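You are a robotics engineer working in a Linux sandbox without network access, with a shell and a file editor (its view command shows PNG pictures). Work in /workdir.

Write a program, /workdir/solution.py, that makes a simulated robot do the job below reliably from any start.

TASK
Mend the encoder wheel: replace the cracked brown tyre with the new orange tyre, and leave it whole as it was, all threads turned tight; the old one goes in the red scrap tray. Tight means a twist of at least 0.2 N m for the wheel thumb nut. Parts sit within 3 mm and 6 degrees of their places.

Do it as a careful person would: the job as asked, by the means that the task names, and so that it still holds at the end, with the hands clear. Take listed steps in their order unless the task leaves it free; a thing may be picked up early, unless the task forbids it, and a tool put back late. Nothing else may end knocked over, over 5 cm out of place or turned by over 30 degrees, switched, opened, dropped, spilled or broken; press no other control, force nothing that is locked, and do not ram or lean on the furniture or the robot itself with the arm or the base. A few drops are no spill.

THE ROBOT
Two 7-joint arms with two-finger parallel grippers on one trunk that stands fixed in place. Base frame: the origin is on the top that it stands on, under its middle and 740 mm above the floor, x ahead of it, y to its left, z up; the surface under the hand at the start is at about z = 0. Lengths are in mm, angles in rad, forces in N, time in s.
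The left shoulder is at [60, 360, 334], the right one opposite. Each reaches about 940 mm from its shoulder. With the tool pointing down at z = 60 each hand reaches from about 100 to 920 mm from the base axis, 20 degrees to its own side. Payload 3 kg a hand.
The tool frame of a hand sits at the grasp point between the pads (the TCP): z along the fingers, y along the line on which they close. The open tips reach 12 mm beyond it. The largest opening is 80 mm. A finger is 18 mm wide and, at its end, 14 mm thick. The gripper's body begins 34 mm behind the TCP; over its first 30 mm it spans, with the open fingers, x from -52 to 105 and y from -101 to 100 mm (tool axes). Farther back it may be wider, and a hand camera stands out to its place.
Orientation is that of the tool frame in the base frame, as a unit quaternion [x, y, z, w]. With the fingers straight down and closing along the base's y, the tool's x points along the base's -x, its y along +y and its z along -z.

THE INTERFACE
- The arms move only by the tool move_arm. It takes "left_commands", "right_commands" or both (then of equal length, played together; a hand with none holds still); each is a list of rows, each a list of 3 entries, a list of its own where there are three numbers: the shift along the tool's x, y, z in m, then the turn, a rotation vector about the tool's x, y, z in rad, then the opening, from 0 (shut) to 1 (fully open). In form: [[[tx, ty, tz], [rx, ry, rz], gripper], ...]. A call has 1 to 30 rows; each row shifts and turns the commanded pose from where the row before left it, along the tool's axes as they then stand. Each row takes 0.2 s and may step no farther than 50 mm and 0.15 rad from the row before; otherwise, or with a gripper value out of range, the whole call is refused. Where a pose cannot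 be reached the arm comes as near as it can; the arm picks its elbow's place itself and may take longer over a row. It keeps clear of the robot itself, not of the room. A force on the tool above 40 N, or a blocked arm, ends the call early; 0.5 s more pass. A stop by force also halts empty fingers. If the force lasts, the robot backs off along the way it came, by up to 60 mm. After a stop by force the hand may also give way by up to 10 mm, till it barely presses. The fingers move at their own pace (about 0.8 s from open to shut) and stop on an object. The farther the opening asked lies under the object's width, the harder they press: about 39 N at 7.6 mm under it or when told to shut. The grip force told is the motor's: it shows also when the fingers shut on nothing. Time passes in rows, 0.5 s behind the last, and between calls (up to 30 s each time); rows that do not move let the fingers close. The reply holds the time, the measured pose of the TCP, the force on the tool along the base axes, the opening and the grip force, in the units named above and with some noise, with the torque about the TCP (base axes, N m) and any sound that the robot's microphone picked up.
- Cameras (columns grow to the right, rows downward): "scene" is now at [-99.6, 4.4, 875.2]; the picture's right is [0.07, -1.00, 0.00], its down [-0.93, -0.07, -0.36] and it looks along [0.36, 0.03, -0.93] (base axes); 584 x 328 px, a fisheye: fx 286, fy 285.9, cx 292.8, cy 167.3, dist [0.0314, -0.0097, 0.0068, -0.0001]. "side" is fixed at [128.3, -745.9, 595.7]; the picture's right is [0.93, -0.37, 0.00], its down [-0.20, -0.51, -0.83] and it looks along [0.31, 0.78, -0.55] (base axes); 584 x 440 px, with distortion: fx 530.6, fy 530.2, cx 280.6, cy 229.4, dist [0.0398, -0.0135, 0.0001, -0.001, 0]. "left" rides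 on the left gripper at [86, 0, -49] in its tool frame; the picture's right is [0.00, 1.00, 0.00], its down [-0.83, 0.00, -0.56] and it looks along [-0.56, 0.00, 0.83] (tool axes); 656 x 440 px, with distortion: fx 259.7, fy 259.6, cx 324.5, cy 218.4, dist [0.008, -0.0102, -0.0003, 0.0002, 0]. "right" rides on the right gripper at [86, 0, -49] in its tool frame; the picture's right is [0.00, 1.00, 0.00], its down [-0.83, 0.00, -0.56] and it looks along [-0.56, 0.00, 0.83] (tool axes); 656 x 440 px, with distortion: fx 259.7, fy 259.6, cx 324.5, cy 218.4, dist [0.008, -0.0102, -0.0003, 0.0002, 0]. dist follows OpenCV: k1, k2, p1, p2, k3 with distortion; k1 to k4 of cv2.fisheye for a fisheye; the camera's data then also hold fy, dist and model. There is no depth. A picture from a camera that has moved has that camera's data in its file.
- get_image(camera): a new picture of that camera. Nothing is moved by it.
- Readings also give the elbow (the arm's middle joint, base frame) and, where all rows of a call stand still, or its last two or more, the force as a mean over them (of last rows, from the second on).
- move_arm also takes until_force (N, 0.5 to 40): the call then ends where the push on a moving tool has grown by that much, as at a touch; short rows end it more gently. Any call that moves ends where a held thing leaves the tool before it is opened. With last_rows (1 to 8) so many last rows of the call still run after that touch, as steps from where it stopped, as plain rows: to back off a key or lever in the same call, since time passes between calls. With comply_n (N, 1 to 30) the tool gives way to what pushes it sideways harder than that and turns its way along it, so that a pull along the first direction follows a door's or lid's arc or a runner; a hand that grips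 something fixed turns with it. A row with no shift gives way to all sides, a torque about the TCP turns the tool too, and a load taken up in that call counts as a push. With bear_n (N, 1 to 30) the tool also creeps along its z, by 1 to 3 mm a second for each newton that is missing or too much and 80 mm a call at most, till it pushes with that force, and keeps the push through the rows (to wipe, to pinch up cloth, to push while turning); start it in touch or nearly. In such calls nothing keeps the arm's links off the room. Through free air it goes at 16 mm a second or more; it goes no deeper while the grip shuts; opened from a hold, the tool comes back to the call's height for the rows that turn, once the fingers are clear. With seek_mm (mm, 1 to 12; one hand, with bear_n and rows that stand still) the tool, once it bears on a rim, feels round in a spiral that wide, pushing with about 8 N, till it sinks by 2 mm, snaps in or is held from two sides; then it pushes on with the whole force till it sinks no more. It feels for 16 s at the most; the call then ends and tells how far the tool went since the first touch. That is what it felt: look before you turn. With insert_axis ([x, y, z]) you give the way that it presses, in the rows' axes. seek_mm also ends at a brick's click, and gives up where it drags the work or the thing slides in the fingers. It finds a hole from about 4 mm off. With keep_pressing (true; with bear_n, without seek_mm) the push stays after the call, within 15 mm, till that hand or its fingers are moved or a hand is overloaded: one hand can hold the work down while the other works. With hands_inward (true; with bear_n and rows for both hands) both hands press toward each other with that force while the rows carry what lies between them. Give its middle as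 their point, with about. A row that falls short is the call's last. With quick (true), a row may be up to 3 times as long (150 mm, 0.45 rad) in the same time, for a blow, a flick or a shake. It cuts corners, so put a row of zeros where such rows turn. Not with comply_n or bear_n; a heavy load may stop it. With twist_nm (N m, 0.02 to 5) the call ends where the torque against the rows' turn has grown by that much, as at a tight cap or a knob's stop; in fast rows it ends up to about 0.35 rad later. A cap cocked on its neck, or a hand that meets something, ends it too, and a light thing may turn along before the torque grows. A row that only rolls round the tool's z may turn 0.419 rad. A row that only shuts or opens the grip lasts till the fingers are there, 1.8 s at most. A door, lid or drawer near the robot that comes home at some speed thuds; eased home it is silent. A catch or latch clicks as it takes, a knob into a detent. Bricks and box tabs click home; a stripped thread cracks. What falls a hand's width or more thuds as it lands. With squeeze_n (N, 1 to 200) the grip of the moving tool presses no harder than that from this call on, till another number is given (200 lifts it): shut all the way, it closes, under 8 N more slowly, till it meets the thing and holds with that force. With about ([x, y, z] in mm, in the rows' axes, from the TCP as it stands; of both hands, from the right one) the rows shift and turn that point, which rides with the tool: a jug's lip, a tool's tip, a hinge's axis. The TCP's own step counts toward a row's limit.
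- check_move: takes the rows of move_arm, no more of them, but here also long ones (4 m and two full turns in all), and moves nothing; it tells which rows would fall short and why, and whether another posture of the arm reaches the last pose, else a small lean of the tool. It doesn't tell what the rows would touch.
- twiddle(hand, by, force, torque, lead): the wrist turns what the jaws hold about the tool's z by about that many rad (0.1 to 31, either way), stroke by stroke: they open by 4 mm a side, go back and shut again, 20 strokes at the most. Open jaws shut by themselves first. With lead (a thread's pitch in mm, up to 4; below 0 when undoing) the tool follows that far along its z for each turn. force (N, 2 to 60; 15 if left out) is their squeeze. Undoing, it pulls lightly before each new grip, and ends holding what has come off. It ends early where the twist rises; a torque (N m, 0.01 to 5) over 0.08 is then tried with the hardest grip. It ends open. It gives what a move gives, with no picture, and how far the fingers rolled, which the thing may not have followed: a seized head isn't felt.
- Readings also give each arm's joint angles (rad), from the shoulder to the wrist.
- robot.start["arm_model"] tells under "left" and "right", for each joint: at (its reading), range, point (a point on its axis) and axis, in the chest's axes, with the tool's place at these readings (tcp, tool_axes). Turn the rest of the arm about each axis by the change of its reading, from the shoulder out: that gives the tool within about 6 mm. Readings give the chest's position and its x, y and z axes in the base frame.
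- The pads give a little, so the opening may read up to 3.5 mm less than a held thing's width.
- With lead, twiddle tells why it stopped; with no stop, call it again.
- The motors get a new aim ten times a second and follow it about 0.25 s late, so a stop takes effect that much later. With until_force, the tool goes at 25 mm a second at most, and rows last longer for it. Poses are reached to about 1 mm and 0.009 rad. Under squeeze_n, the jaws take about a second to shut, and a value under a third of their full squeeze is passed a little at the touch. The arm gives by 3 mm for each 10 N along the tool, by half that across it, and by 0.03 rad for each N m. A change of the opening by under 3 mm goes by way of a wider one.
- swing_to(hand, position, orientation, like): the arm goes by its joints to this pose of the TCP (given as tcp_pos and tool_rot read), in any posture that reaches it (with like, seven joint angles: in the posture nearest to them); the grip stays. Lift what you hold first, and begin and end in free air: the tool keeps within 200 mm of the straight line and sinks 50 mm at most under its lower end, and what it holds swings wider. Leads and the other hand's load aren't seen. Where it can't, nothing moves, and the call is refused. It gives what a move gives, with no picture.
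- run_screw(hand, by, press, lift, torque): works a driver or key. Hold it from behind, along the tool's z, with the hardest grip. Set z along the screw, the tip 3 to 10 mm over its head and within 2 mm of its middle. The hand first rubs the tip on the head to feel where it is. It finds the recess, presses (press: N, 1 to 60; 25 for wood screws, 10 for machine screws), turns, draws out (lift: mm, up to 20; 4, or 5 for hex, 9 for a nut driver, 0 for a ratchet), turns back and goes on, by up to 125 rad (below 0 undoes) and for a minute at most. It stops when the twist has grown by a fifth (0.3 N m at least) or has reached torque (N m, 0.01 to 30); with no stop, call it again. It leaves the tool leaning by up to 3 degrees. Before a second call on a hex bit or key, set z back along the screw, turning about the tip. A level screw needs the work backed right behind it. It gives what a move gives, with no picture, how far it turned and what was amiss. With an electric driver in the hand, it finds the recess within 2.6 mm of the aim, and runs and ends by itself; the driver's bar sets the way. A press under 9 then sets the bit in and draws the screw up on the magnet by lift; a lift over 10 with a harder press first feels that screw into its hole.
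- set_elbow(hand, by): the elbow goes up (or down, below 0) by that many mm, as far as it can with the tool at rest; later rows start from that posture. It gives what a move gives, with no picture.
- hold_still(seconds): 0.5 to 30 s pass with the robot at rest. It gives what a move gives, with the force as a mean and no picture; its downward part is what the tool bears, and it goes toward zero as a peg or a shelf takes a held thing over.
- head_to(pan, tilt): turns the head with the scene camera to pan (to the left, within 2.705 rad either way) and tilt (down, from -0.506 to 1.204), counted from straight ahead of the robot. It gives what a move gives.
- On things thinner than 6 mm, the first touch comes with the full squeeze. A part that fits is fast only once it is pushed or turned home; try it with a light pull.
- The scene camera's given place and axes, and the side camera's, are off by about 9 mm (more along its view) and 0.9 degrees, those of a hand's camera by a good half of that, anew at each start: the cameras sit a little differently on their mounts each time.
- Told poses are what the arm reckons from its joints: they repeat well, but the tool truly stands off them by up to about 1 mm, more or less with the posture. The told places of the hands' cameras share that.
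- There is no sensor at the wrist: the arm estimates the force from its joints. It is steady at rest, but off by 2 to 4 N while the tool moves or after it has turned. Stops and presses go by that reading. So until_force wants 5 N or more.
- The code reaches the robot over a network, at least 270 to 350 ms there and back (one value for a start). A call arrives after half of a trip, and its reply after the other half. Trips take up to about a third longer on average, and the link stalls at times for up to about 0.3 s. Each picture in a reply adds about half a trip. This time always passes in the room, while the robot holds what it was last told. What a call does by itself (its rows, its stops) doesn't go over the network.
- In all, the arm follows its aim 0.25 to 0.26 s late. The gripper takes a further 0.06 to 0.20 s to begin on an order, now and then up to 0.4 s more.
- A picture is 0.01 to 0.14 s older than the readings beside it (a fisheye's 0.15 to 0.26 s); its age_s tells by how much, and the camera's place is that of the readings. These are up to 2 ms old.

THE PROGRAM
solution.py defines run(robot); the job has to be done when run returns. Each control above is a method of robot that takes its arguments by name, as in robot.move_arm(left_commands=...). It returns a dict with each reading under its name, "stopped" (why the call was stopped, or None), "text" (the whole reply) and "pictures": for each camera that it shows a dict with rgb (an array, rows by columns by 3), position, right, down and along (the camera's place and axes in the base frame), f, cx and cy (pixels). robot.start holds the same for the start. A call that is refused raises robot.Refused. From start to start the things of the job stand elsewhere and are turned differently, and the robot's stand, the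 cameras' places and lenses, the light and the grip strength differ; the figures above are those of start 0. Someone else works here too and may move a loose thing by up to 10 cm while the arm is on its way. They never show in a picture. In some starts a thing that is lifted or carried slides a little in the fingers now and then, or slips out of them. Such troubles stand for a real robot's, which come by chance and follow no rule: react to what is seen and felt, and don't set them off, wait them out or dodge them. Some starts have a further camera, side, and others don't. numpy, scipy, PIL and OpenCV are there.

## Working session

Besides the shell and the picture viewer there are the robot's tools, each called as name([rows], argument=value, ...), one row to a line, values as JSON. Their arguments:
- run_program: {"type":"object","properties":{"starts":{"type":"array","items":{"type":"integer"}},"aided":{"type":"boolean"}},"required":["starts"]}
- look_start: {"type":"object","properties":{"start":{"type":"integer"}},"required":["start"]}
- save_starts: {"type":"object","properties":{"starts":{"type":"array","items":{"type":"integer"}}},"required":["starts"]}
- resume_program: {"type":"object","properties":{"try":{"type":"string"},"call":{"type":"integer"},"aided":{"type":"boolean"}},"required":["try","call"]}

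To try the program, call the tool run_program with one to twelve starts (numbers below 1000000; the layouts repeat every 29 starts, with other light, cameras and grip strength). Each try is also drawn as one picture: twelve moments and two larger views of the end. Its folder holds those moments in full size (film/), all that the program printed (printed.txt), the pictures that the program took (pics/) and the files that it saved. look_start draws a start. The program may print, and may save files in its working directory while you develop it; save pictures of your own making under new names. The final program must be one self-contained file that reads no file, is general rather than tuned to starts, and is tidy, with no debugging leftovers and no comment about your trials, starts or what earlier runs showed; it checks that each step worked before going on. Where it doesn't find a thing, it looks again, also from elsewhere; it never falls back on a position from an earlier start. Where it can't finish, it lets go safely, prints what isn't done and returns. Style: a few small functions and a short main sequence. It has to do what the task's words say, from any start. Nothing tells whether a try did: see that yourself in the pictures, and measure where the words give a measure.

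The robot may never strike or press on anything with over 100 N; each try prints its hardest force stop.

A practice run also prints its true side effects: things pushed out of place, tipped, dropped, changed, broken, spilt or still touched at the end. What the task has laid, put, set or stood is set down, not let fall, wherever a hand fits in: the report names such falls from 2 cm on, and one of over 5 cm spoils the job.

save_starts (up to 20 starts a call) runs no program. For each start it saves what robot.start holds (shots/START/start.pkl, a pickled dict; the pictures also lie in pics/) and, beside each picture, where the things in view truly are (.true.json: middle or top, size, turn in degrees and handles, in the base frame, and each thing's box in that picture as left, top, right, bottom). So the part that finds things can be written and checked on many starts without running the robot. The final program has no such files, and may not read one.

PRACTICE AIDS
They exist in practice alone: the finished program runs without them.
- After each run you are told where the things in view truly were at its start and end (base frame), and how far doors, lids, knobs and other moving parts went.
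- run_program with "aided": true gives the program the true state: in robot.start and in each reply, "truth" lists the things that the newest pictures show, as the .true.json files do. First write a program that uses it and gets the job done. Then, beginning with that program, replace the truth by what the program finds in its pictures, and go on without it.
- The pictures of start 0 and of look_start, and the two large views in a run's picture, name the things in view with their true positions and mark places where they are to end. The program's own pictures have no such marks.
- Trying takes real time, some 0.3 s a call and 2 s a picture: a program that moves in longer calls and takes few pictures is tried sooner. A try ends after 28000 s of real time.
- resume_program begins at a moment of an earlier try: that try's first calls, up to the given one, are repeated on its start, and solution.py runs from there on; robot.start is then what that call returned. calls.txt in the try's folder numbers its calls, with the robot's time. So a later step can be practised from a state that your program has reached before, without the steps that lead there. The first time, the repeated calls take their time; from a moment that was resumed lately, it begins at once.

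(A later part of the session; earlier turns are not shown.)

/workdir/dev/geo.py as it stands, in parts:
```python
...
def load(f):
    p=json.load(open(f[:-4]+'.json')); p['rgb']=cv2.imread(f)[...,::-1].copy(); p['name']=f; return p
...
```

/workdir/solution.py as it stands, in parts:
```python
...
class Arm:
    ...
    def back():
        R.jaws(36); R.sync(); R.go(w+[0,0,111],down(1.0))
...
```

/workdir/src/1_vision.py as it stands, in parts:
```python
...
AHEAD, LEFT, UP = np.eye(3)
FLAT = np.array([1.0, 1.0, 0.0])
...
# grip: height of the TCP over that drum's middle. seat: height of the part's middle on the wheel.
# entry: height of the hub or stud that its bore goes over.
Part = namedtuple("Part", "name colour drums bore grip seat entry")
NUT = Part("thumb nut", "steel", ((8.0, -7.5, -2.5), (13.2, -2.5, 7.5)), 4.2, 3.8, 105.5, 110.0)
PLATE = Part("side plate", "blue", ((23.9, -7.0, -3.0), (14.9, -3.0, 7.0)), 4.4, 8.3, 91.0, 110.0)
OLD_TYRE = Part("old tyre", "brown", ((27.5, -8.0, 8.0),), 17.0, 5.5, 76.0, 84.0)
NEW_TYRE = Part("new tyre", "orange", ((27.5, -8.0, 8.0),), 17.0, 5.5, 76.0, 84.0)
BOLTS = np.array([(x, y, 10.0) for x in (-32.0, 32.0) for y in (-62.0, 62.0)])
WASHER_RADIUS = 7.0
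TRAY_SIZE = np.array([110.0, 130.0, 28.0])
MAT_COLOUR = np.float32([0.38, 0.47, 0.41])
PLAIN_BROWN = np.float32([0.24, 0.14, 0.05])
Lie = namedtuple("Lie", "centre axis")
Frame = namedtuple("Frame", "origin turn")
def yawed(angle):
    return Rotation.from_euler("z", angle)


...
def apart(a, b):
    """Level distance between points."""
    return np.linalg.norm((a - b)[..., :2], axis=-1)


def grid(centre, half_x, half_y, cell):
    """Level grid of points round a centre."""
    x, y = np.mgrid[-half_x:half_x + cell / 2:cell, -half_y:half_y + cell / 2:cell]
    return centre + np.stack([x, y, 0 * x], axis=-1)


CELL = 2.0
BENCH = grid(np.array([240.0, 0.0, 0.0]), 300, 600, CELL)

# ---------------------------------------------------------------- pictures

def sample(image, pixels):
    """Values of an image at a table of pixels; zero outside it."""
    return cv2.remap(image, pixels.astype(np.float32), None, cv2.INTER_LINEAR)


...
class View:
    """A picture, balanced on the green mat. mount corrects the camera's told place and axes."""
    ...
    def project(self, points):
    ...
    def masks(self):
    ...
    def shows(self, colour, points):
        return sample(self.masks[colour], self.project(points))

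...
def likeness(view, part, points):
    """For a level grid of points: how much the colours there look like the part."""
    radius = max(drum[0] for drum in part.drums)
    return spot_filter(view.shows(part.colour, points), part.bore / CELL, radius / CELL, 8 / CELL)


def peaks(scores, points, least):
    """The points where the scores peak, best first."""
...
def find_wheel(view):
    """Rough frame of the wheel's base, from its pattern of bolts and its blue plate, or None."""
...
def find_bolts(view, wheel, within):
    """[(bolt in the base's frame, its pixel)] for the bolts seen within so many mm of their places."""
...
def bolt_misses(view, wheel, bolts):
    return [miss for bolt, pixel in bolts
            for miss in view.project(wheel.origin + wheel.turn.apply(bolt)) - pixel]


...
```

```bash
cd /workdir && cat > src/2_hands.py <<'E'


# ---------------------------------------------------------------- the hands

TRAVEL_HEIGHT = 150.0
REACH = (280.0, 780.0)
WRIST_MIDDLE = -0.785


class Trouble(Exception):
    """A step did not work out."""


def pointing_down(yaw, pitch=0.0):
    return Rotation.from_euler("yz", (np.pi + pitch, yaw))


def heading(turn):
    x, y, _ = turn.apply(LEFT)
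    return np.arctan2(-x, y)


def wrapped(angle):
    return (angle + np.pi) % (2 * np.pi) - np.pi


def raised(pose, by):
    return Frame(pose.origin + by * UP, pose.turn)


def at_height(pose, height):
    return raised(pose, height - pose.origin[2])


class Hand:
    """One arm with its gripper and camera. load is (part, its lie in the tool's frame) or None."""

    def __init__(self, robot, side):
        self.robot, self.side = robot, side
        self.sign = 1 if side == "left" else -1
        self.shoulder = np.array([60.0, 360.0 * self.sign, 0.0])
        self.mount, self.load, self.opening = None, None, 80.0
        self.read(robot.start)

    def read(self, reply):
        self.pose = Frame(np.array(reply[f"{self.side}_tcp_pos"]), Rotation.from_quat(reply[f"{self.side}_tool_rot"]))
        self.width = reply[f"{self.side}_gripper_width"]
        self.wrist = reply[f"{self.side}_joint angles"][6] - WRIST_MIDDLE
        if self.load and self.width < grip_width(self.load[0]) / 2:
            name, self.load = self.load[0].name, None
            raise Trouble(f"the {name} slipped out of the fingers")
        return reply.get("stopped")

    def look(self):
        picture = self.robot.get_image(camera=self.side)["pictures"][self.side]
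        return View(picture, np.zeros(6) if self.mount is None else self.mount)

    def polar(self, point):
        x, y, z = point - self.shoulder
        return np.array([np.hypot(x, y), np.arctan2(y, x), z])

    def margin(self, point):
        """How far a point lies inside the ring that this hand reaches from above."""
        distance = apart(point, self.shoulder)
        return np.minimum(distance - REACH[0], REACH[1] - distance)

    def strain(self, pose):
        """Zero for a pose that the arm takes with ease, more the nearer it comes to its limits."""
        wrist = pose.origin - 210 * pose.turn.apply(UP)
        roll = wrapped(self.sign * (heading(pose.turn) - self.polar(wrist)[1]) - WRIST_MIDDLE)
        return 100 * max(abs(roll) - 2.4, 0) + max(-self.margin(wrist), 0)

    def rows(self, goal, step):
        """Rows that swing round the shoulder to a pose and keep the wrist within its range."""
        start, turn = self.polar(self.pose.origin), self.pose.turn
        way = self.polar(goal.origin) - start
        wrist = wrapped(self.wrist + self.sign * (heading(goal.turn) - heading(turn) - way[1]))
        spin = self.sign * (wrist - self.wrist) + way[1]
        lean = ((yawed(spin) * turn).inv() * goal.turn).as_rotvec()
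        count = max(np.linalg.norm(goal.origin - self.pose.origin) / step, (abs(spin) + np.linalg.norm(lean)) / 0.13)
        t = np.linspace(0, 1, int(count) + 2)[:, None]
        radius, bearing, height = (start + t * way).T
        points = np.column_stack([radius * np.cos(bearing), radius * np.sin(bearing), height])
        turns = Rotation.from_rotvec(t * spin * UP) * turn * Rotation.from_rotvec(t * lean)
        shifts = turns[:-1].inv().apply(np.diff(points, axis=0)) / 1000
        rolls = (turns[:-1].inv() * turns[1:]).as_rotvec()
        return [[shift.tolist(), roll.tolist(), self.opening / 80] for shift, roll in zip(shifts, rolls)]

    def play(self, rows, **options):
        """Play rows; returns why they were stopped, or None."""
        for first in range(0, len(rows), 30):
            stopped = self.read(self.robot.move_arm(**{f"{self.side}_commands": rows[first:first + 30]}, **options))
            if stopped:
                return stopped
        return None

    def go(self, goal, step=30.0):
        """Move through free air and make sure of arriving."""
        for _ in range(3):
            stopped = self.play(self.rows(goal, step))
            miss = np.linalg.norm(goal.origin - self.pose.origin) + 60 * (goal.turn.inv() * self.pose.turn).magnitude()
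            if stopped or miss < 2.5:
                break
        if stopped or miss > 6:
            raise Trouble(f"the {self.side} hand did not get to {goal.origin.round()}: {stopped or 'out of reach'}")

    def feel(self, goal, step):
        """Move slowly till the tool touches something; returns how many mm were left."""
        self.play(self.rows(goal, step), until_force=7)
        return self.pose.origin[2] - goal.origin[2]

    def rise(self, height=TRAVEL_HEIGHT):
        if self.pose.origin[2] < height - 3:
            self.go(at_height(self.pose, height), step=12 if self.load else 30)

    def travel(self, goal):
        """Up, across and down to a pose."""
        if apart(goal.origin, self.pose.origin) > 10 or (goal.turn.inv() * self.pose.turn).magnitude() > 0.1:
            height = max(TRAVEL_HEIGHT, goal.origin[2], self.pose.origin[2])
            self.rise(height)
            self.go(at_height(goal, height))
        if np.linalg.norm(goal.origin - self.pose.origin) > 2:
            self.go(goal)

    def jaws(self, opening):
        self.opening = min(opening, 80.0)
        self.load = None
        self.play([[[0, 0, 0], [0, 0, 0], self.opening / 80]] * 2, squeeze_n=200)

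    def twiddle(self, direction, torque):
        stopped = self.read(self.robot.twiddle(hand=self.side, by=31 * direction, force=60, torque=torque,
                                               lead=THREAD_PITCH * direction))
        self.opening = self.width if self.width > grip_width(NUT) + 4 else 0.0
        return stopped

    def park(self):
        self.travel(Frame(np.array([300.0, 620.0 * self.sign, 450.0]), pointing_down(0)))


# ---------------------------------------------------------------- keeping clear

def grip_width(part):
    return 2 * part.drums[-1][0]


def column(x, y, radius, top):
    """Points that fill an upright cylinder."""
    rings = product(np.arange(radius, 0, -25), np.linspace(0, 2 * np.pi, 32), np.arange(top, 0, -20))
    return np.array([(x + r * np.cos(angle), y + r * np.sin(angle), z) for r, angle, z in rings])


ROBOT_BODY = np.vstack([column(60, 360, 85, 400), column(60, -360, 85, 400), column(0, 0, 55, 400)])
WHEEL_BODY = np.vstack([column(0, 0, 28, 88), column(0, 0, 14, 112), column(50, 0, 12, 82),
                        column(0, 34, 14, 34), column(0, -34, 14, 34), grid(8 * UP, 45, 75, 7.5).reshape(-1, 3)])


def depth_in(mask):
    return CELL * ndimage.distance_transform_edt(ndimage.binary_opening(mask, iterations=2))


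def obstacles(view, wheel, centre, spare):
    """Points of what stands round a place, but for a radius to spare. Broad things count as tall."""
    tower = wheel.origin + wheel.turn.apply(WHEEL_BODY)
    others = cv2.fillConvexPoly(1 - view.masks["mat"], cv2.convexHull(view.project(tower).astype(np.int32)), 0)
    points = grid(centre * FLAT, 160, 160, CELL)
    covered, tray = sample(others, view.project(points)) > 0.5, view.shows("red", points) > 0.5
    heights = np.where(tray, TRAY_SIZE[2], 1.5 * depth_in(covered & ~tray & (apart(points, centre) > spare)))
    seen = (points + np.maximum(heights, 12)[..., None] * UP)[::3, ::3][heights[::3, ::3] > 0]
    return np.vstack([ROBOT_BODY, tower, seen[apart(seen, centre) > spare]])


def clearance(pose, opening, points):
    """Least gap between the hand at a pose and these points or the bench; below zero they overlap."""
    gap = opening / 2
    boxes = np.array([((-9, gap, -34), (9, gap + 18, 12)), ((-9, -gap - 18, -34), (9, -gap, 12)),
                      ((-52, -101, -110), (52, 101, -34)), ((0, -35, -110), (115, 35, -34)),
                      ((-55, -55, -300), (55, 55, -110))])
    local = pose.turn.inv().apply(points[apart(points, pose.origin) < 260] - pose.origin)[:, None]
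    gaps = np.maximum(boxes[:, 0] - local, local - boxes[:, 1]).max(axis=-1)
    corners = pose.origin + pose.turn.apply([(115, 0, -34), (-52, 0, -34)])
    return gaps.min(initial=corners[:, 2].min())


def best_pose(hand, choices, opening, points):
    """Of (cost, pose) choices, the cheap one that is clear of the points and within easy reach."""
    def badness(choice):
        return choice[0] + hand.strain(choice[1]) - min(clearance(choice[1], opening, points), 20)

    return min(choices, key=badness)[1]


YAWS = np.radians(np.arange(-180, 180, 10))


def vantage(hand, place, height=TRAVEL_HEIGHT, yaw=0.0):
    """A pose from which the hand's camera sees a place."""
    spots = grid(place * FLAT + height * UP, 80, 80, 40).reshape(-1, 3)
    choices = [(0.15 * apart(spot, place) + 3 * abs(extra), Frame(spot, pointing_down(yaw + extra)))
               for spot, extra in product(spots, YAWS[::3])]
    return best_pose(hand, choices, 80, ROBOT_BODY)


def grip_pose(part, lie, turn):
    _, bottom, top = part.drums[-1]
    point = lie.centre + (bottom + top) / 2 * lie.axis - part.grip * turn.apply(UP)
    lowest = 1.2 - turn.apply([(9, 0, 12), (-9, 0, 12)])[:, 2].min()
    return at_height(Frame(point, turn), max(point[2], lowest))


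def grip_choices(part, lie):
    for yaw, pitch in product(YAWS, (0, -0.25, 0.4, 0.75)):
        turn = pointing_down(yaw, pitch)
        yield 2 * abs(yaw) + 45 * abs(pitch) + 80 * abs(turn.apply(LEFT) @ lie.axis), grip_pose(part, lie, turn)


def free_spot(view, hand, wheel):
    """A place on the bare mat, near the wheel and with room all round."""
    points = grid(wheel.origin, 220, 300, CELL)
    room = CELL * ndimage.distance_transform_edt(depth_in(view.shows("mat", points) < 0.5) == 0)
    distance = apart(points, wheel.origin)
    scores = np.minimum(room, 80) - 0.2 * np.abs(distance - 140) + np.minimum(hand.margin(points) - 10, 0)
    scores -= np.maximum(points[..., 0] - wheel.origin[0] - 30, 0)
    best = np.unravel_index(scores.argmax(), scores.shape)
    if room[best] < 30:
        raise Trouble("no free spot on the mat")
    return points[best]
E
cat > src/3_job.py <<'E'


# ---------------------------------------------------------------- the steps

def tilt(lie):
    return np.arccos(np.clip(lie.axis[2], -1, 1))


def lie_near(view, part, guess, within=8.0, tilted=0.25):
    """How the part lies, if the view shows it near a guess; else None."""
    sideways = np.linalg.svd(guess.axis[None])[2][1:]
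    lie, quality = fit_part([view], part, guess, within * np.eye(3), tilted * sideways)
    return lie if quality > part.least else None


def loose_lie(view, part):
    """How the part lies, if the view shows it anywhere near by; else None."""
    points = grid(view.origin * FLAT + 14 * UP, 260, 260, CELL)
    on_mat = depth_in(view.shows("mat", points) < 0.5) < 65
    found = (lie_near(view, part, Lie(peak - 4 * UP, UP), 12, 0.5)
             for peak in peaks(likeness(view, part, points) * on_mat, points, 0.3)[:4])
    return next(filter(None, found), None)


def lie_in_hand(hand):
    """(how the held part lies, the view that shows it); parts may slide in the fingers."""
    (part, known), (origin, turn), view = hand.load, hand.pose, hand.look()
    guess = Lie(origin + turn.apply(known.centre * (1, 0, 1)), turn.apply(known.axis))
    shifts, tilts = turn.apply(np.diag([10, 1.5, 8])), turn.apply([(0.08, 0, 0), (0, 0.6, 0)])
    lie, quality = fit_part([view], part, guess, shifts, tilts)
    if quality < 0.6 * part.least:
        raise Trouble(f"the {part.name} is not seen in the fingers")
    hand.load = part, Lie(turn.inv().apply(lie.centre - origin), turn.inv().apply(lie.axis))
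    return lie, view


def carrying_pose(hand, centre, yaw):
    """The pose that holds the load level, with its middle at a point."""
    known = hand.load[1]
    pitch = np.arctan2(known.axis[0], -known.axis[2])
    turn = pointing_down(yaw, pitch if abs(pitch) > 0.04 else 0.0)
    return Frame(centre - turn.apply(known.centre), turn)


def let_go(hand):
    """Take the push off what the hand has set down, open, and draw back."""
    hand.go(raised(hand.pose, 0.7))
    hand.jaws(hand.width + 16)
    hand.go(raised(hand.pose, 35), step=10)


class Job:
    """What is known of the bench, and the steps that work on it."""

    def __init__(self, robot):
        self.robot = robot
        self.hands = [Hand(robot, "right"), Hand(robot, "left")]
        self.hand = self.wheel = self.tray = None
        self.scene_error = np.zeros(3)
        self.places = {}

    def scene_views(self):
        """Views of the whole bench, with the hands out of the way."""
        for hand in self.hands:
            hand.park()
        self.hand = None
        for pan in (0.0, 0.6, -0.6):
            self.robot.head_to(pan=pan, tilt=1.2)
            self.robot.hold_still(seconds=0.5)
            yield View(self.robot.get_image(camera="scene")["pictures"]["scene"], np.zeros(6))

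    def survey(self):
        for view in self.scene_views():
            self.wheel, tray = find_wheel(view), find_tray(view)
            tyres = peaks(likeness(view, NEW_TYRE, BENCH + 12 * UP), BENCH, 0.25)
            if self.wheel and tray and tyres:
                break
        else:
            raise Trouble("the wheel, the tray and the new tyre are not all in sight")
        rough = self.wheel.origin
        self.use(rough, tyres[0])
        self.scene_error = rough - self.wheel.origin
        self.tray = Frame(tray.origin - self.scene_error, tray.turn)
        self.places = {part: self.seat(part).centre for part in (NUT, PLATE, OLD_TYRE)}
        self.places[NEW_TYRE] = tyres[0] - self.scene_error

    def seat(self, part):
        return Lie(self.wheel.origin + part.seat * UP, UP)

    def over_wheel(self, height, yaw=0.0, ahead=0.0):
        return Frame(self.wheel.origin + height * UP + ahead * AHEAD, self.wheel.turn * pointing_down(yaw))

    def use(self, *points):
        """Bring in the hand that best reaches the wheel and these points, and park the other."""
        def ease(hand):
            return min(hand.margin(np.array([self.wheel.origin, *points])).min(), 5), hand is self.hand

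        hand = max(self.hands, key=ease)
        if hand is not self.hand:
            if self.hand:
                self.hand.park()
            self.hand = hand
            hand.travel(self.over_wheel(250, ahead=30))
        if hand.mount is None:
            self.calibrate(hand)
        return hand

    def calibrate(self, hand):
        """Measure the wheel's place and the mount of the hand's camera from several sides."""
        hand.travel(self.over_wheel(250, ahead=30))
        views = [hand.look()]
        if not self.places:
            self.wheel = find_wheel(views[0]) or self.wheel
        for height, yaw, ahead in ((230, 2.4, 30), (150, 3.0, 0), (170, 0.7, 30), (190, 0, 50), (135, 0, 0)):
            hand.go(self.over_wheel(height, -hand.sign * yaw, ahead))
            views.append(hand.look())
        result = fit_mount(views, self.wheel)
        if not result:
            raise Trouble("the bolts of the wheel's base are not seen")
        hand.mount, self.wheel = result

    def glance(self, part, place, height, yaw):
        """(lie, view) of the part, seen from right above it, if it shows from above a place."""
        for _ in range(3):
            hand = self.use(place)
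            hand.travel(vantage(hand, place, height, yaw))
            view = hand.look()
            on_wheel = apart(place, self.wheel.origin) < 40 and lie_near(view, part, self.seat(part), 12, 0.3)
            lie = on_wheel or loose_lie(view, part)
            if not lie or (apart(lie.centre, place) < 30 and height == TRAVEL_HEIGHT):
                return lie and (lie, view)
            place, height = lie.centre, TRAVEL_HEIGHT
        return None

    def lookouts(self, part):
        """Places, heights and headings from which to look for a part, likeliest first."""
        yield self.places[part], TRAVEL_HEIGHT, 0.0
        for yaw in (0.0, np.pi):
            yield self.places[part], 250.0, yaw
        for view in self.scene_views():
            for peak in peaks(likeness(view, part, BENCH + 12 * UP), BENCH, 0.3)[:3]:
                yield peak - self.scene_error, TRAVEL_HEIGHT, 0.0

    def find(self, part):
        for lookout in self.lookouts(part):
            found = self.glance(part, *lookout)
            if found:
                self.places[part] = found[0].centre
                return found
        raise Trouble(f"the {part.name} is nowhere to be seen")

    def pick_up(self, part):
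        lie, view = self.find(part)
        hand = self.use(lie.centre, self.tray.origin) if part is OLD_TYRE else self.hand
        opening, on_wheel = min(grip_width(part) + 20, 80), apart(lie.centre, self.wheel.origin) < 20
        turn = self.over_wheel(0).turn
        if not on_wheel:
            around = obstacles(view, self.wheel, lie.centre, part.drums[0][0] + 14)
            turn = best_pose(hand, grip_choices(part, lie), opening, around).turn
        hand.jaws(opening)
        hand.travel(raised(grip_pose(part, lie, turn), 40))
        for height in (18, 0):
            lie = lie_near(hand.look(), part, lie)
            if not lie:
                raise Trouble(f"the {part.name} has moved")
            if np.linalg.norm(lie.centre - self.seat(part).centre) < 3.5:
                lie = self.seat(part)
            if hand.feel(raised(grip_pose(part, lie, turn), height), step=4) > 3:
                raise Trouble(f"the fingers met something on their way to the {part.name}")
        if part is NUT and on_wheel:
            self.unscrew()
        hand.jaws(0)
        if abs(hand.width - grip_width(part)) > 4:
            raise Trouble(f"the fingers did not close round the {part.name}")
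        held = grip_pose(part, lie, turn)
        hand.load = part, Lie(turn.inv().apply(lie.centre - held.origin), turn.inv().apply(lie.axis))
        hand.go(raised(hand.pose, 20), step=4)
        hand.rise()

    def straddle_nut(self):
        """Set the open jaws round the nut on the stud; returns how far it stands above its seat."""
        hand = self.hand
        hand.jaws(grip_width(NUT) + 16)
        hand.go(self.over_wheel(hand.pose.origin[2] + 3))
        guess = Lie(self.seat(NUT).centre + 4 * UP, UP)
        lie, quality = fit_part([hand.look()], NUT, guess, np.diag([1.5, 1.5, 9]))
        if quality < NUT.least:
            raise Trouble("the thumb nut is not on the stud")
        hand.go(self.over_wheel(grip_pose(NUT, lie, hand.pose.turn).origin[2]), step=2)
        return lie.centre[2] - NUT.seat

    def unscrew(self):
        for _ in range(6):
            if "come off" in (self.hand.twiddle(-1, torque=1.0) or ""):
                return
            self.straddle_nut()
        raise Trouble("the thumb nut does not come off")

    def tighten(self):
        hand = self.hand
        self.straddle_nut()
        for _ in range(7):
            stopped = hand.twiddle(1, torque=2 * TIGHT)
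            if self.straddle_nut() < 2 and stopped:
                hand.jaws(0)
                resisted = hand.play([[[0, 0, 0], [0, 0, 0.05], 0]] * 10, twist_nm=2 * TIGHT)
                hand.jaws(grip_width(NUT) + 16)
                if resisted:
                    return
        raise Trouble("the thumb nut does not come tight")

    def set_down(self, spot, yaws=YAWS):
        """Lower the load till it touches, let go, and see that it lies there."""
        hand, part = self.hand, self.hand.load[0]
        view = lie_in_hand(hand)[1]
        centre = spot - part.drums[0][1] * UP
        choices = [(2 * abs(yaw), carrying_pose(hand, centre, yaw)) for yaw in yaws]
        yaw = heading(best_pose(hand, choices, hand.width + 16, obstacles(view, self.wheel, spot, 0)).turn)
        hand.travel(carrying_pose(hand, centre + 40 * UP, yaw))
        lie_in_hand(hand)
        hand.feel(carrying_pose(hand, centre + 8 * UP, yaw), step=5)
        if hand.feel(carrying_pose(hand, centre - 3 * UP, yaw), step=1.2) > 10:
            raise Trouble(f"something is in the way of the {part.name}")
        let_go(hand)
        self.places[part] = centre
        lie = lie_near(hand.look(), part, Lie(centre, UP))
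        if not lie:
            raise Trouble(f"the {part.name} does not lie where it was put")

    def put_aside(self):
        self.hand.travel(self.over_wheel(TRAVEL_HEIGHT))
        self.set_down(free_spot(self.hand.look(), self.hand, self.wheel))

    def scrap(self):
        hand = self.hand
        for height, yaw in ((TRAVEL_HEIGHT, 0.0), (250.0, 0.0), (250.0, np.pi)):
            hand.travel(vantage(hand, self.tray.origin, height, yaw))
            tray = find_tray(hand.look())
            if tray:
                self.tray = tray
                return self.set_down(tray.origin + 4 * UP, wrapped(heading(tray.turn) + np.array([0, np.pi])))
        raise Trouble("the tray is not where it was")

    def line_up(self, height, offset):
        """Steer the load's middle over the wheel's axis, by pictures that show both."""
        hand, yaw = self.hand, heading(self.wheel.turn)
        for _ in range(5):
            lie, view = lie_in_hand(hand)
            aim = wheel_in(view, self.wheel) * FLAT + height * UP + offset
            if apart(lie.centre, aim) < 0.4 and abs(lie.centre[2] - height) < 1.5 and tilt(lie) < 0.08:
                return
            hand.go(carrying_pose(hand, aim, yaw), step=4)

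    def put_on(self):
        """Lower the load over the hub or stud till it sits, and let go."""
        hand, part = self.hand, self.hand.load[0]
        rest = part.seat + (THREAD_LENGTH if part is NUT else 0)
        above = part.entry - part.drums[0][1] + 3
        hand.travel(Frame(self.over_wheel(TRAVEL_HEIGHT).origin, carrying_pose(hand, UP, heading(self.wheel.turn)).turn))
        for offset in np.array([0 * UP, 0 * UP, AHEAD, -AHEAD, LEFT, -LEFT, 2 * AHEAD, -2 * AHEAD]):
            self.line_up(above, offset)
            start = hand.pose
            depth = (start.origin + start.turn.apply(hand.load[1].centre))[2] - rest
            if hand.feel(raised(start, -depth - 3), step=1) < 3 + 2:
                break
            hand.go(start, step=4)
        else:
            raise Trouble(f"the {part.name} does not go on")
        let_go(hand)
        self.places[part] = self.wheel.origin + rest * UP
        lie = lie_near(hand.look(), part, Lie(self.places[part], UP))
        if not lie or np.linalg.norm(lie.centre - self.places[part]) > 3.5 or tilt(lie) > 0.12:
            raise Trouble(f"the {part.name} does not sit on the wheel")

    def screw_on(self):
        self.put_on()
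        self.tighten()

    def empty_hand(self):
        """After a trouble: put down what is still held, and draw the open hand back."""
        hand = self.hand
        if hand and hand.load:
            try:
                self.put_aside()
            except Trouble as trouble:
                print(f"Trouble: {trouble}")
        if hand and not hand.load:
            hand.jaws(max(hand.width + 10, 45))
            hand.rise()

    def carry(self, part, put):
        """Pick a part up and put it somewhere, beginning again after a trouble."""
        for _ in range(6):
            try:
                self.pick_up(part)
                return put()
            except Trouble as trouble:
                print(f"Trouble: {trouble}")
                if self.hand and self.hand.width < 5:
                    self.places[part] = self.hand.pose.origin
                self.empty_hand()
        raise Trouble(f"too many troubles with the {part.name}")


def run(robot):
    job = Job(robot)
    steps = [
        ("find the things", job.survey),
        ("unscrew the thumb nut", lambda: job.carry(NUT, job.put_aside)),
        ("take off the side plate", lambda: job.carry(PLATE, job.put_aside)),
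        ("put the old tyre in the tray", lambda: job.carry(OLD_TYRE, job.scrap)),
        ("put on the new tyre", lambda: job.carry(NEW_TYRE, job.put_on)),
        ("put back the side plate", lambda: job.carry(PLATE, job.put_on)),
        ("screw the thumb nut tight", lambda: job.carry(NUT, job.screw_on)),
        ("move the hands clear", lambda: job.hand.rise(250)),
    ]
    for done, (_, step) in enumerate(steps):
        try:
            step()
        except (Trouble, robot.Refused) as trouble:
            print(f"Stopped: {trouble}. Not done: " + "; ".join(name for name, _ in steps[done:]))
            return
    print("The wheel has its new tyre, the nut is tight, and the old tyre is in the tray.")
E
python3 - <<'E'
s=open('/workdir/src/1_vision.py').read()
s=s.replace('"name colour drums bore grip seat entry")','"name colour drums bore grip seat entry least")')
s=s.replace('105.5, 110.0)','105.5, 110.0, 0.35)').replace('91.0, 110.0)','91.0, 110.0, 0.28)')
s=s.replace('"brown", ((27.5, -8.0, 8.0),), 17.0, 5.5, 76.0, 84.0)','"brown", ((27.5, -8.0, 8.0),), 17.0, 5.5, 76.0, 84.0, 0.16)')
s=s.replace('"orange", ((27.5, -8.0, 8.0),), 17.0, 5.5, 76.0, 84.0)','"orange", ((27.5, -8.0, 8.0),), 17.0, 5.5, 76.0, 84.0, 0.28)')
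s=s.replace("# entry: height of the hub or stud that its bore goes over.","# entry: height of the hub or stud that its bore goes over. least: quality of fit that counts as seen.")
s=s.replace("WASHER_RADIUS = 7.0\n","WASHER_RADIUS = 7.0\nTHREAD_PITCH, THREAD_LENGTH, TIGHT = 1.25, 7.5, 0.2\n")
open('/workdir/src/1_vision.py','w').write(s)
E
cat > dev/debug.py <<'E'


# ================= development logging =================
import pickle as _pk, time as _time, traceback as _tb, sys as _sys
np.set_printoptions(suppress=True, precision=2, linewidth=200)
_N = {'thumb nut':'wheel thumb nut','side plate':'blue side plate','old tyre':'cracked brown tyre','new tyre':'new orange tyre'}
_S = {'truth': [], 'n': 0, 'clock': 0, 'fits': []}
_LOG = open('log.txt', 'w')
def _log(*a):
    _LOG.write('%d %.0f ' % (_S['n'], _S['clock']) + ' '.join(str(x) for x in a) + '\n'); _LOG.flush()
import builtins as _b
def print(*a):
    _log('PRINT', *a); _b.print(_S['n'], *a)
class _R:
    def __init__(s, r): s.r = r; s.start = r.start; s.Refused = r.Refused
    def __getattr__(s, k):
        f = getattr(s.r, k)
        def g(**a):
            _S['n'] += 1
            rep = f(**a)
            _S['clock'] = rep.get('clock', _S['clock'])
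            if k == 'get_image':
                _S['truth'] = rep.get('truth') or []; _S['pic'] = _S['n']
                for p in rep['pictures'].values(): p['_n'] = _S['n']; p['_cam'] = a['camera']; p['_truth'] = _S['truth']
                _log('pic', a['camera'])
            elif k == 'check_move': _log(k, rep['text'][:200])
            else:
                side = a.get('hand') or ('left' if 'left_commands' in a else 'right')
                R = Rotation.from_quat(rep[side + '_tool_rot'])
                extra = [l for l in rep['text'].split('\n') if not l.startswith(('left', 'right', 'chest', 'head', 'clock', 'mean'))]
                _log(k, side[0], len(a.get(side + '_commands', [])), {x: y for x, y in a.items() if 'comm' not in x and x != 'hand'} or '', rep[side + '_tcp_pos'], 'yaw %.2f' % heading(R), R.apply(UP)[:2], 'w', rep[side + '_gripper_width'], 'g', rep[side + '_grip_force'], 'F', rep[side + '_contact_force'], 'Tz', rep[side + '_torque'][2], 'j7', rep[side + '_joint angles'][6], *extra)
            return rep
        return g
_fit_part = fit_part
def fit_part(views, part, guess, *a, **k):
    lie, q = _fit_part(views, part, guess, *a, **k)
    v = views[-1] if isinstance(views, list) else views
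    t = [t for t in v.picture['_truth'] if t['name'] == _N[part.name]]
    who = _sys._getframe(1).f_code.co_name + '<' + _sys._getframe(2).f_code.co_name
    _log('FIT', who, part.name, lie.centre, np.degrees(np.arcsin(lie.axis[:2])).round(), 'up' if lie.axis[2] > 0 else 'DOWN', 'q %.2f' % q, *(('TRUE', t[0]['centre'], t[0]['tilt'], t[0]['yaw'], 'err', (lie.centre - t[0]['centre']).round(1)) if t else ()))
    _S['fits'].append(dict(n=v.picture['_n'], cam=v.picture['_cam'], origin=v.origin, axes=v.axes, part=part.name, who=who, guess=tuple(guess), args=a, lie=tuple(lie), q=q, truth=t and t[0]))
    return lie, q
_fit_mount = fit_mount
def fit_mount(views, wheel):
    r = _fit_mount(views, wheel)
    _log('MOUNT', [v.picture['_n'] for v in views], wheel.origin, *((r[0][:3], r[0][3:] * 1000, r[1].origin, heading(r[1].turn), [len(find_bolts(v, r[1], 2)) for v in views], np.std(np.concatenate([bolt_misses(v, r[1], find_bolts(v, r[1], 2)) for v in views]))) if r else ('FAILED',)))
    _S.setdefault('mounts', []).append(dict(n=[v.picture['_n'] for v in views], cam=views[0].picture['_cam'], mount=r and r[0], wheel=r and r[1].origin, yaw=r and heading(r[1].turn)))
    return r
_wheel_in = wheel_in
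def wheel_in(view, wheel):
    r = _wheel_in(view, wheel); _log('AXIS', r); return r
_find_tray = find_tray
def find_tray(view):
    r = _find_tray(view); _log('TRAY', r and (r.origin, heading(r.turn)), [(t['centre'], t['yaw']) for t in view.picture['_truth'] if t['name'] == 'red scrap tray']); return r
_best_pose = best_pose
def best_pose(hand, choices, opening, points):
    t = _time.process_time(); r = _best_pose(hand, choices, opening, points)
    _log('POSE', _sys._getframe(1).f_code.co_name, hand.side, r.origin, 'yaw %.2f' % heading(r.turn), r.turn.apply(UP), 'clear %.0f strain %.0f cpu %.1f' % (clearance(r, opening, points), hand.strain(r), _time.process_time() - t)); return r
def _wrap(name):
    f = getattr(Job, name)
    def g(self, *a, **k):
        _log('>>>', name, *[x.name for x in a if isinstance(x, Part)]); return f(self, *a, **k)
    setattr(Job, name, g)
for _k in [k for k in vars(Job) if not k.startswith('_') and k not in ('seat', 'over_wheel', 'use')]: _wrap(_k)
_run = run
def run(robot):
    try:
        _run(_R(robot))
    except Exception:
        print(_tb.format_exc())
    _pk.dump({k: _S.get(k) for k in ('fits', 'mounts')}, open('fits.pkl', 'wb'))
E
cat > dev/build.sh <<'E'
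#!/bin/bash
cd /workdir; cat src/[0-9]*.py "$@" > solution.py; python3 -c "import solution"; wc -l solution.py
E
chmod +x dev/build.sh; dev/build.sh dev/debug.py; python3 - <<'E'
import sys; sys.path.insert(0,'/workdir')
from solution import *
t=pointing_down(0.3,0.4); print(t.apply(np.eye(3)),heading(t))
a=t.inv().apply(UP); print(np.arctan2(a[0],-a[2]))
print(pointing_down(0).as_quat(), len(ROBOT_BODY),len(WHEEL_BODY))
E
```

```text
930 solution.py
0 [[-0.88 -0.27  0.39]
 [-0.3   0.96 -0.  ]
 [-0.37 -0.12 -0.92]] 0.3
0 0.39999999999999974
0 [0. 1. 0. 0.] 7040 1073
```

run_program(starts=[0,1], aided=true)

```text
start 0: the program ran to its end; ended at 2141 s after 504 calls; force stops 20, the hardest at 82 N; side effects: none; picture: runs/014_start0/film.png
truly, at the start (base frame, mm): new orange tyre middle [249.0, 197.0, 8.0], turned 84.0 degrees; blue side plate middle [270.0, -50.0, 91.0], turned -90.0 degrees; wheel thumb nut middle [270.0, -50.0, 105.0], turned -90.0 degrees; cracked brown tyre middle [270.0, -50.0, 76.0], turned -90.0 degrees; scrap top [320.0, -285.0, 4.0], turned -90.0 degrees; leaflet middle [532.0, -114.0, 133.0], turned -84.0 degrees; red scrap tray middle [320.0, -285.0, 14.0], turned -90.0 degrees; smooth black tyre middle [385.0, 150.0, 8.0], turned -90.0 degrees; core tube middle [365.0, -565.0, 26.0], turned -90.0 degrees; core tube middle [361.0, -625.0, 26.0], turned -90.0 degrees; needle holder middle [295.0, -605.0, 14.0], turned -90.0 degrees
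truly, at the end (base frame, mm): new orange tyre middle [270.0, -50.0, 76.0], turned 43.0 degrees; blue side plate middle [270.0, -50.0, 91.0], turned 179.0 degrees; wheel thumb nut middle [270.0, -50.0, 105.0], turned -157.0 degrees; cracked brown tyre middle [319.0, -285.0, 12.0], turned -84.0 degrees; scrap top [320.0, -285.0, 4.0], turned -90.0 degrees; leaflet middle [532.0, -114.0, 133.0], turned -84.0 degrees; smooth black tyre middle [385.0, 150.0, 8.0], turned -90.0 degrees; red scrap tray middle [320.0, -285.0, 14.0], turned -90.0 degrees
62 Trouble: the thumb nut does not come off
324 Trouble: the thumb nut does not come tight
421 Trouble: the thumb nut does not come tight
504 The wheel has its new tyre, the nut is tight, and the old tyre is in the tray.

start 1: the program ran to its end; ended at 1440 s after 345 calls; force stops 0; side effects: none; picture: runs/014_start1/film.png
truly, at the start (base frame, mm): new orange tyre middle [270.0, 131.0, 8.0], turned -165.0 degrees; blue side plate middle [270.0, -150.0, 91.0], turned -90.0 degrees; wheel thumb nut middle [270.0, -150.0, 105.0], turned -90.0 degrees; cracked brown tyre middle [270.0, -150.0, 76.0], turned -90.0 degrees; scrap top [374.0, -74.0, 4.0], turned -91.0 degrees; leaflet middle [548.0, -183.0, 133.0], turned -90.0 degrees; smooth black tyre middle [385.0, 50.0, 8.0], turned -90.0 degrees; red scrap tray middle [374.0, -74.0, 14.0], turned -91.0 degrees
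truly, at the end (base frame, mm): new orange tyre middle [270.0, -150.0, 76.0], turned -165.0 degrees; blue side plate middle [270.0, -150.0, 91.0], turned -82.0 degrees; wheel thumb nut middle [270.0, -150.0, 105.0], turned 143.0 degrees; cracked brown tyre middle [373.0, -74.0, 12.0], turned -81.0 degrees; scrap top [374.0, -74.0, 4.0], turned -91.0 degrees; red scrap tray middle [374.0, -74.0, 14.0], turned -91.0 degrees; leaflet middle [548.0, -183.0, 133.0], turned -90.0 degrees; smooth black tyre middle [385.0, 50.0, 8.0], turned -90.0 degrees
114 Trouble: the new tyre slipped out of the fingers
272 Trouble: the thumb nut does not come tight
345 The wheel has its new tyre, the nut is tight, and the old tyre is in the tray.
```

```bash
cd /workdir; cut -c1-260 runs/014_start0/log.txt | grep -v " pic " | sed -n 1,85p
```

```text
0 0 >>> survey
0 0 >>> scene_views
1 2 move_arm r 5  [458.2, -315.1, 450.0] yaw -0.00 [ 0. -0.] w 80.1 g 0.1 F [0.2, 0.3, 0.3] Tz 0.13 j7 0.089
2 6 move_arm r 12  [301.4, -620.5, 450.0] yaw -0.00 [0. 0.] w 80.1 g 0.0 F [-0.9, 0.4, -0.2] Tz 0.07 j7 -0.534
3 8 move_arm l 5  [552.5, 80.3, 449.7] yaw -0.00 [0. 0.] w 80.1 g 0.0 F [-1.0, 0.3, -0.9] Tz 0.05 j7 0.517
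4 12 move_arm l 20  [299.9, 618.9, 450.0] yaw -0.00 [0. 0.] w 80.1 g 0.0 F [-0.3, -0.4, -1.6] Tz 0.18 j7 -0.464
5 14 head_to r 0 {'pan': 0.0, 'tilt': 1.2} [301.4, -620.4, 450.0] yaw -0.00 [0. 0.] w 80.1 g 0.1 F [-0.2, 0.3, 0.8] Tz 0.12 j7 -0.534
6 15 hold_still r 0 {'seconds': 0.5} [301.4, -620.4, 450.0] yaw -0.00 [0. 0.] w 80.1 g 0.0 F [-0.2, 0.1, 0.9] Tz 0.13 j7 -0.534
7 15 TRAY (array([ 318., -274.,    0.]), np.float64(-0.0)) []
8 21 move_arm r 20  [300.6, -44.5, 450.7] yaw -0.00 [ 0. -0.] w 80.1 g 0.1 F [0.5, 0.1, 0.7] Tz 0.07 j7 0.648
9 23 move_arm r 7  [301.6, -42.9, 249.8] yaw -0.00 [-0.01  0.01] w 80.1 g 0.0 F [0.1, -0.1, 0.7] Tz 0.24 j7 0.653
9 23 >>> calibrate
11 29 move_arm r 19  [299.4, -50.5, 230.1] yaw 2.40 [ 0. -0.] w 80.1 g 0.0 F [-0.3, -1.0, 2.0] Tz -0.09 j7 -1.578
13 32 move_arm r 5  [269.3, -49.9, 150.4] yaw 3.01 [ 0. -0.] w 80.1 g 0.2 F [1.5, -0.5, 1.2] Tz -0.05 j7 -2.08
15 37 move_arm r 18  [300.2, -49.8, 169.9] yaw 0.70 [0. 0.] w 80.1 g 0.0 F [-0.1, -0.2, 1.7] Tz 0.12 j7 0.106
17 40 move_arm r 6  [320.1, -50.4, 189.7] yaw -0.01 [-0.01  0.  ] w 80.1 g 0.0 F [-0.9, 0.7, 0.1] Tz -0.08 j7 0.744
19 42 move_arm r 3  [270.2, -50.1, 135.6] yaw 0.01 [0. 0.] w 80.1 g 0.1 F [0.4, -0.6, 0.5] Tz 0.02 j7 0.859
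20 42 MOUNT [10, 12, 14, 16, 18, 20] [270. -50.   0.] [ 1.   -4.09 11.71] [ 1.01  2.57 -9.53] [270.68 -50.12   0.  ] 0.004764094896836835 [4, 3, 4, 3, 4, 4] 0.2725318837440532
20 42 >>> carry thumb nut
20 42 >>> pick_up thumb nut
20 42 >>> find thumb nut
20 42 >>> lookouts thumb nut
20 42 >>> glance thumb nut
20 42 POSE vantage right [270.68 -50.12 150.  ] yaw -0.00 [ 0.  0. -1.] clear 101 strain 0 cpu 0.1
21 46 move_arm r 1  [270.4, -50.0, 149.7] yaw -0.00 [0. 0.] w 80.1 g 0.0 F [-0.3, -0.5, 0.6] Tz 0.07 j7 0.831
22 46 FIT lie_near<glance thumb nut [269.81 -50.39 106.4 ] [-1.  1.] up q 0.57 TRUE [270.0, -50.0, 105.0] 0 -90.0 err [-0.2 -0.4  1.4]
23 48 move_arm r 2 {'squeeze_n': 200} [270.4, -50.2, 149.4] yaw -0.00 [0. 0.] w 45.9 g 0.2 F [-0.5, -0.5, 0.5] Tz 0.08 j7 0.831
24 49 move_arm r 1  [270.4, -50.3, 153.2] yaw 0.01 [ 0.   -0.01] w 45.9 g 0.1 F [-0.1, -1.2, 0.0] Tz 0.03 j7 0.827
25 49 FIT lie_near<pick_up thumb nut [270.14 -50.53 106.11] [-1.  1.] up q 0.56 TRUE [270.0, -50.0, 105.0] 0 -90.0 err [ 0.1 -0.5  1.1]
26 52 move_arm r 6 {'until_force': 7} [270.2, -50.2, 129.1] yaw 0.01 [0. 0.] w 45.9 g 0.1 F [0.3, 0.3, -0.1] Tz 0.11 j7 0.873
27 52 FIT lie_near<pick_up thumb nut [271.43 -50.15 105.42] [-2.  0.] up q 0.54 TRUE [270.0, -50.0, 105.0] 0 -90.0 err [ 1.4 -0.2  0.4]
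28 55 move_arm r 5 {'until_force': 7} [270.1, -50.0, 112.0] yaw 0.01 [-0.01  0.  ] w 45.9 g 0.0 F [-0.6, 0.1, -0.3] Tz -0.15 j7 0.93
28 55 >>> unscrew
29 124 twiddle r 0 {'by': -31, 'force': 60, 'torque': 1.0, 'lead': -1.25} [269.7, -50.4, 116.2] yaw -2.09 [ 0. -0.] w 40.9 g 0.0 F [0.9, -0.7, 1.0] Tz -0.21 j7 -3.238 fingers rolled: -16.755 strokes: 6
29 124 >>> straddle_nut
30 126 move_arm r 2 {'squeeze_n': 200} [269.7, -50.4, 116.1] yaw -2.09 [ 0. -0.] w 42.0 g 0.0 F [1.4, -0.9, 0.9] Tz -0.2 j7 -3.238
31 133 move_arm r 30  [269.5, -50.8, 118.9] yaw 0.39 [0. 0.] w 42.0 g 0.1 F [-0.2, 1.6, -0.2] Tz -0.11 j7 0.534
32 134 move_arm r 3  [269.7, -51.2, 119.8] yaw 0.00 [ 0. -0.] w 42.0 g 0.1 F [-0.7, 1.4, -0.3] Tz -0.19 j7 0.916
33 134 FIT straddle_nut<g thumb nut [270.13 -50.42 109.19] [0. 0.] up q 0.52 TRUE [270.0, -50.0, 109.0] 0 149.0 err [ 0.1 -0.4  0.2]
34 136 move_arm r 3  [270.8, -48.8, 116.0] yaw 0.01 [-0.01 -0.  ] w 42.0 g 0.1 F [-1.6, 1.7, 0.9] Tz -0.14 j7 0.922
35 205 twiddle r 0 {'by': -31, 'force': 60, 'torque': 1.0, 'lead': -1.25} [269.9, -50.0, 120.3] yaw -2.08 [0. 0.] w 40.9 g 0.1 F [-0.1, 0.5, 0.9] Tz -0.22 j7 -3.25 fingers rolled: -16.755 strokes: 6
35 205 >>> straddle_nut
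36 207 move_arm r 2 {'squeeze_n': 200} [269.9, -50.0, 120.2] yaw -2.08 [0. 0.] w 42.0 g 0.1 F [-0.1, 0.6, 0.8] Tz -0.23 j7 -3.25
37 214 move_arm r 30  [269.9, -50.4, 123.2] yaw 0.38 [-0.  0.] w 42.0 g 0.1 F [0.3, 0.7, 0.9] Tz -0.05 j7 0.518
38 215 move_arm r 3  [270.7, -50.4, 123.0] yaw 0.00 [-0.  0.] w 42.0 g 0.1 F [-1.6, 1.5, -0.2] Tz -0.01 j7 0.895
39 215 FIT straddle_nut<g thumb nut [269.75 -50.41 112.49] [0. 0.] up q 0.54 TRUE [270.0, -50.0, 112.0] 0 27.0 err [-0.2 -0.4  0.5]
40 218 move_arm r 3  [270.4, -50.1, 119.5] yaw 0.01 [ 0.   -0.01] w 42.0 g 0.1 F [-0.9, 1.2, -0.1] Tz 0.06 j7 0.922
41 291 twiddle r 0 {'by': -31, 'force': 60, 'torque': 1.0, 'lead': -1.25} [269.7, -50.8, 123.5] yaw -2.11 [ 0. -0.] w 40.9 g 0.1 F [-0.1, -1.4, 2.2] Tz -0.29 j7 -3.222 fingers rolled: -16.755 strokes: 6
41 291 >>> straddle_nut
42 292 move_arm r 2 {'squeeze_n': 200} [269.7, -50.8, 123.5] yaw -2.11 [ 0. -0.] w 42.0 g 0.0 F [-0.1, -1.5, 2.4] Tz -0.28 j7 -3.222
43 299 move_arm r 30  [269.1, -51.1, 126.9] yaw 0.38 [0. 0.] w 42.0 g 0.2 F [1.6, 0.6, -0.5] Tz -0.26 j7 0.511
44 301 move_arm r 3  [269.3, -50.9, 126.8] yaw 0.00 [-0.  0.] w 42.0 g 0.0 F [0.2, 0.8, 0.2] Tz 0.03 j7 0.88
45 301 FIT straddle_nut<g thumb nut [269.92 -50.46 113.11] [0. 0.] up q 0.53 TRUE [270.0, -50.0, 113.0] 0 89.0 err [-0.1 -0.5  0.1]
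46 303 move_arm r 4  [270.8, -50.2, 119.5] yaw 0.01 [-0.  0.] w 42.0 g 0.0 F [-0.5, 1.0, -0.2] Tz -0.02 j7 0.906
47 311 twiddle r 0 {'by': -31, 'force': 60, 'torque': 1.0, 'lead': -1.25} [268.9, -49.1, 120.0] yaw 2.41 [ 0.01 -0.  ] w 25.8 g 38.9 F [-0.3, -0.8, 1.6] Tz -0.52 j7 -1.459 stops so far: 1, the hardest at 40 N stopped: the force on the tool passed its limit at 
47 311 >>> straddle_nut
48 312 move_arm r 2 {'squeeze_n': 200} [268.9, -49.1, 120.0] yaw 2.42 [ 0.01 -0.  ] w 42.6 g 0.2 F [0.0, -1.1, 1.7] Tz -0.3 j7 -1.468 stops so far: 1, the hardest at 40 N
49 317 move_arm r 19  [270.3, -50.2, 123.6] yaw -0.00 [-0.  0.] w 42.6 g 0.2 F [-0.1, 0.9, -1.5] Tz -0.19 j7 0.901 stops so far: 1, the hardest at 40 N
50 317 FIT straddle_nut<g thumb nut [269.65 -50.31 113.67] [0. 0.] up q 0.55 TRUE [270.0, -50.0, 113.0] 0 89.0 err [-0.4 -0.3  0.7]
51 319 move_arm r 2  [271.4, -50.0, 120.3] yaw 0.01 [-0. -0.] w 42.6 g 0.0 F [0.3, 1.3, -0.3] Tz -0.01 j7 0.902 stops so far: 1, the hardest at 40 N
52 393 twiddle r 0 {'by': -31, 'force': 60, 'torque': 1.0, 'lead': -1.25} [270.1, -50.2, 124.5] yaw -2.12 [0. 0.] w 40.9 g 0.0 F [0.3, 0.5, 0.9] Tz -0.21 j7 -3.217 stops so far: 1, the hardest at 40 N fingers rolled: -16.755 strokes: 6
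52 393 >>> straddle_nut
53 395 move_arm r 2 {'squeeze_n': 200} [270.1, -50.2, 124.5] yaw -2.12 [0. 0.] w 42.0 g 0.2 F [0.3, 0.5, 0.9] Tz -0.24 j7 -3.217 stops so far: 1, the hardest at 40 N
54 402 move_arm r 30  [269.8, -50.6, 127.7] yaw 0.26 [ 0. -0.] w 42.0 g 0.1 F [0.0, 0.1, -0.7] Tz -0.15 j7 0.635 stops so far: 1, the hardest at 40 N
55 403 move_arm r 2  [270.4, -49.8, 127.8] yaw 0.01 [ 0. -0.] w 42.0 g 0.0 F [0.0, 0.2, 0.6] Tz -0.1 j7 0.894 stops so far: 1, the hardest at 40 N
56 403 FIT straddle_nut<g thumb nut [270.1  -50.27 113.23] [0. 0.] up q 0.54 TRUE [270.0, -50.0, 113.0] 0 89.0 err [ 0.1 -0.3  0.2]
57 406 move_arm r 5  [270.1, -50.4, 119.5] yaw 0.01 [ 0. -0.] w 42.0 g 0.0 F [0.4, 1.9, 0.7] Tz -0.03 j7 0.915 stops so far: 1, the hardest at 40 N
58 413 twiddle r 0 {'by': -31, 'force': 60, 'torque': 1.0, 'lead': -1.25} [270.5, -48.2, 119.7] yaw 1.42 [-0.  0.] w 25.8 g 39.4 F [1.3, -0.9, 0.7] Tz -0.43 j7 -0.49 stops so far: 2, the hardest at 40 N stopped: the force on the tool passed its limit at 40 N (
58 413 >>> straddle_nut
59 414 move_arm r 2 {'squeeze_n': 200} [270.5, -48.2, 119.7] yaw 1.42 [-0.  0.] w 42.0 g 0.0 F [1.3, -1.0, 0.7] Tz -0.3 j7 -0.49 stops so far: 2, the hardest at 40 N
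60 417 move_arm r 11  [271.0, -50.2, 123.2] yaw 0.00 [0.01 0.  ] w 42.0 g 0.0 F [-1.0, 0.6, 0.5] Tz -0.04 j7 0.909 stops so far: 2, the hardest at 40 N
61 417 FIT straddle_nut<g thumb nut [269.98 -50.33 113.47] [0. 0.] up q 0.55 TRUE [270.0, -50.0, 113.0] 0 89.0 err [-0.  -0.3  0.5]
62 419 move_arm r 2  [270.5, -50.3, 119.4] yaw 0.01 [-0.01 -0.  ] w 42.0 g 0.0 F [-0.5, 0.8, -0.3] Tz -0.05 j7 0.904 stops so far: 2, the hardest at 40 N
62 419 PRINT Trouble: the thumb nut does not come off
62 419 >>> empty_hand
63 421 move_arm r 2 {'squeeze_n': 200} [270.4, -50.3, 119.4] yaw 0.01 [-0.01 -0.  ] w 51.8 g 0.1 F [-0.5, 0.7, -0.4] Tz -0.04 j7 0.904 stops so far: 2, the hardest at 40 N
64 422 move_arm r 2  [269.8, -50.1, 150.6] yaw 0.01 [-0.  0.] w 51.8 g 0.1 F [-1.2, 0.7, -0.2] Tz -0.17 j7 0.824 stops so far: 2, the hardest at 40 N
64 422 >>> pick_up thumb nut
64 422 >>> find thumb nut
64 422 >>> lookouts thumb nut
64 422 >>> glance thumb nut
64 422 POSE vantage right [269.81 -50.39 150.  ] yaw -0.00 [ 0.  0. -1.] clear 100 strain 0 cpu 0.1
65 422 FIT lie_near<glance thumb nut [269.91 -50.26 113.61] [-1.  1.] up q 0.58 TRUE [270.0, -50.0, 113.0] 0 89.0 err [-0.1 -0.3  0.6]
66 424 move_arm r 2 {'squeeze_n': 200} [269.8, -50.2, 150.3] yaw 0.01 [-0.01 -0.  ] w 45.9 g 0.1 F [-1.0, 1.0, -0.2] Tz -0.2 j7 0.824 stops so far: 2, the hardest at 40 N
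67 426 move_arm r 1  [269.9, -50.4, 160.0] yaw 0.01 [-0.  0.] w 45.9 g 0.0 F [-1.2, 2.4, -0.7] Tz -0.13 j7 0.808 stops so far: 2, the hardest at 40 N
```

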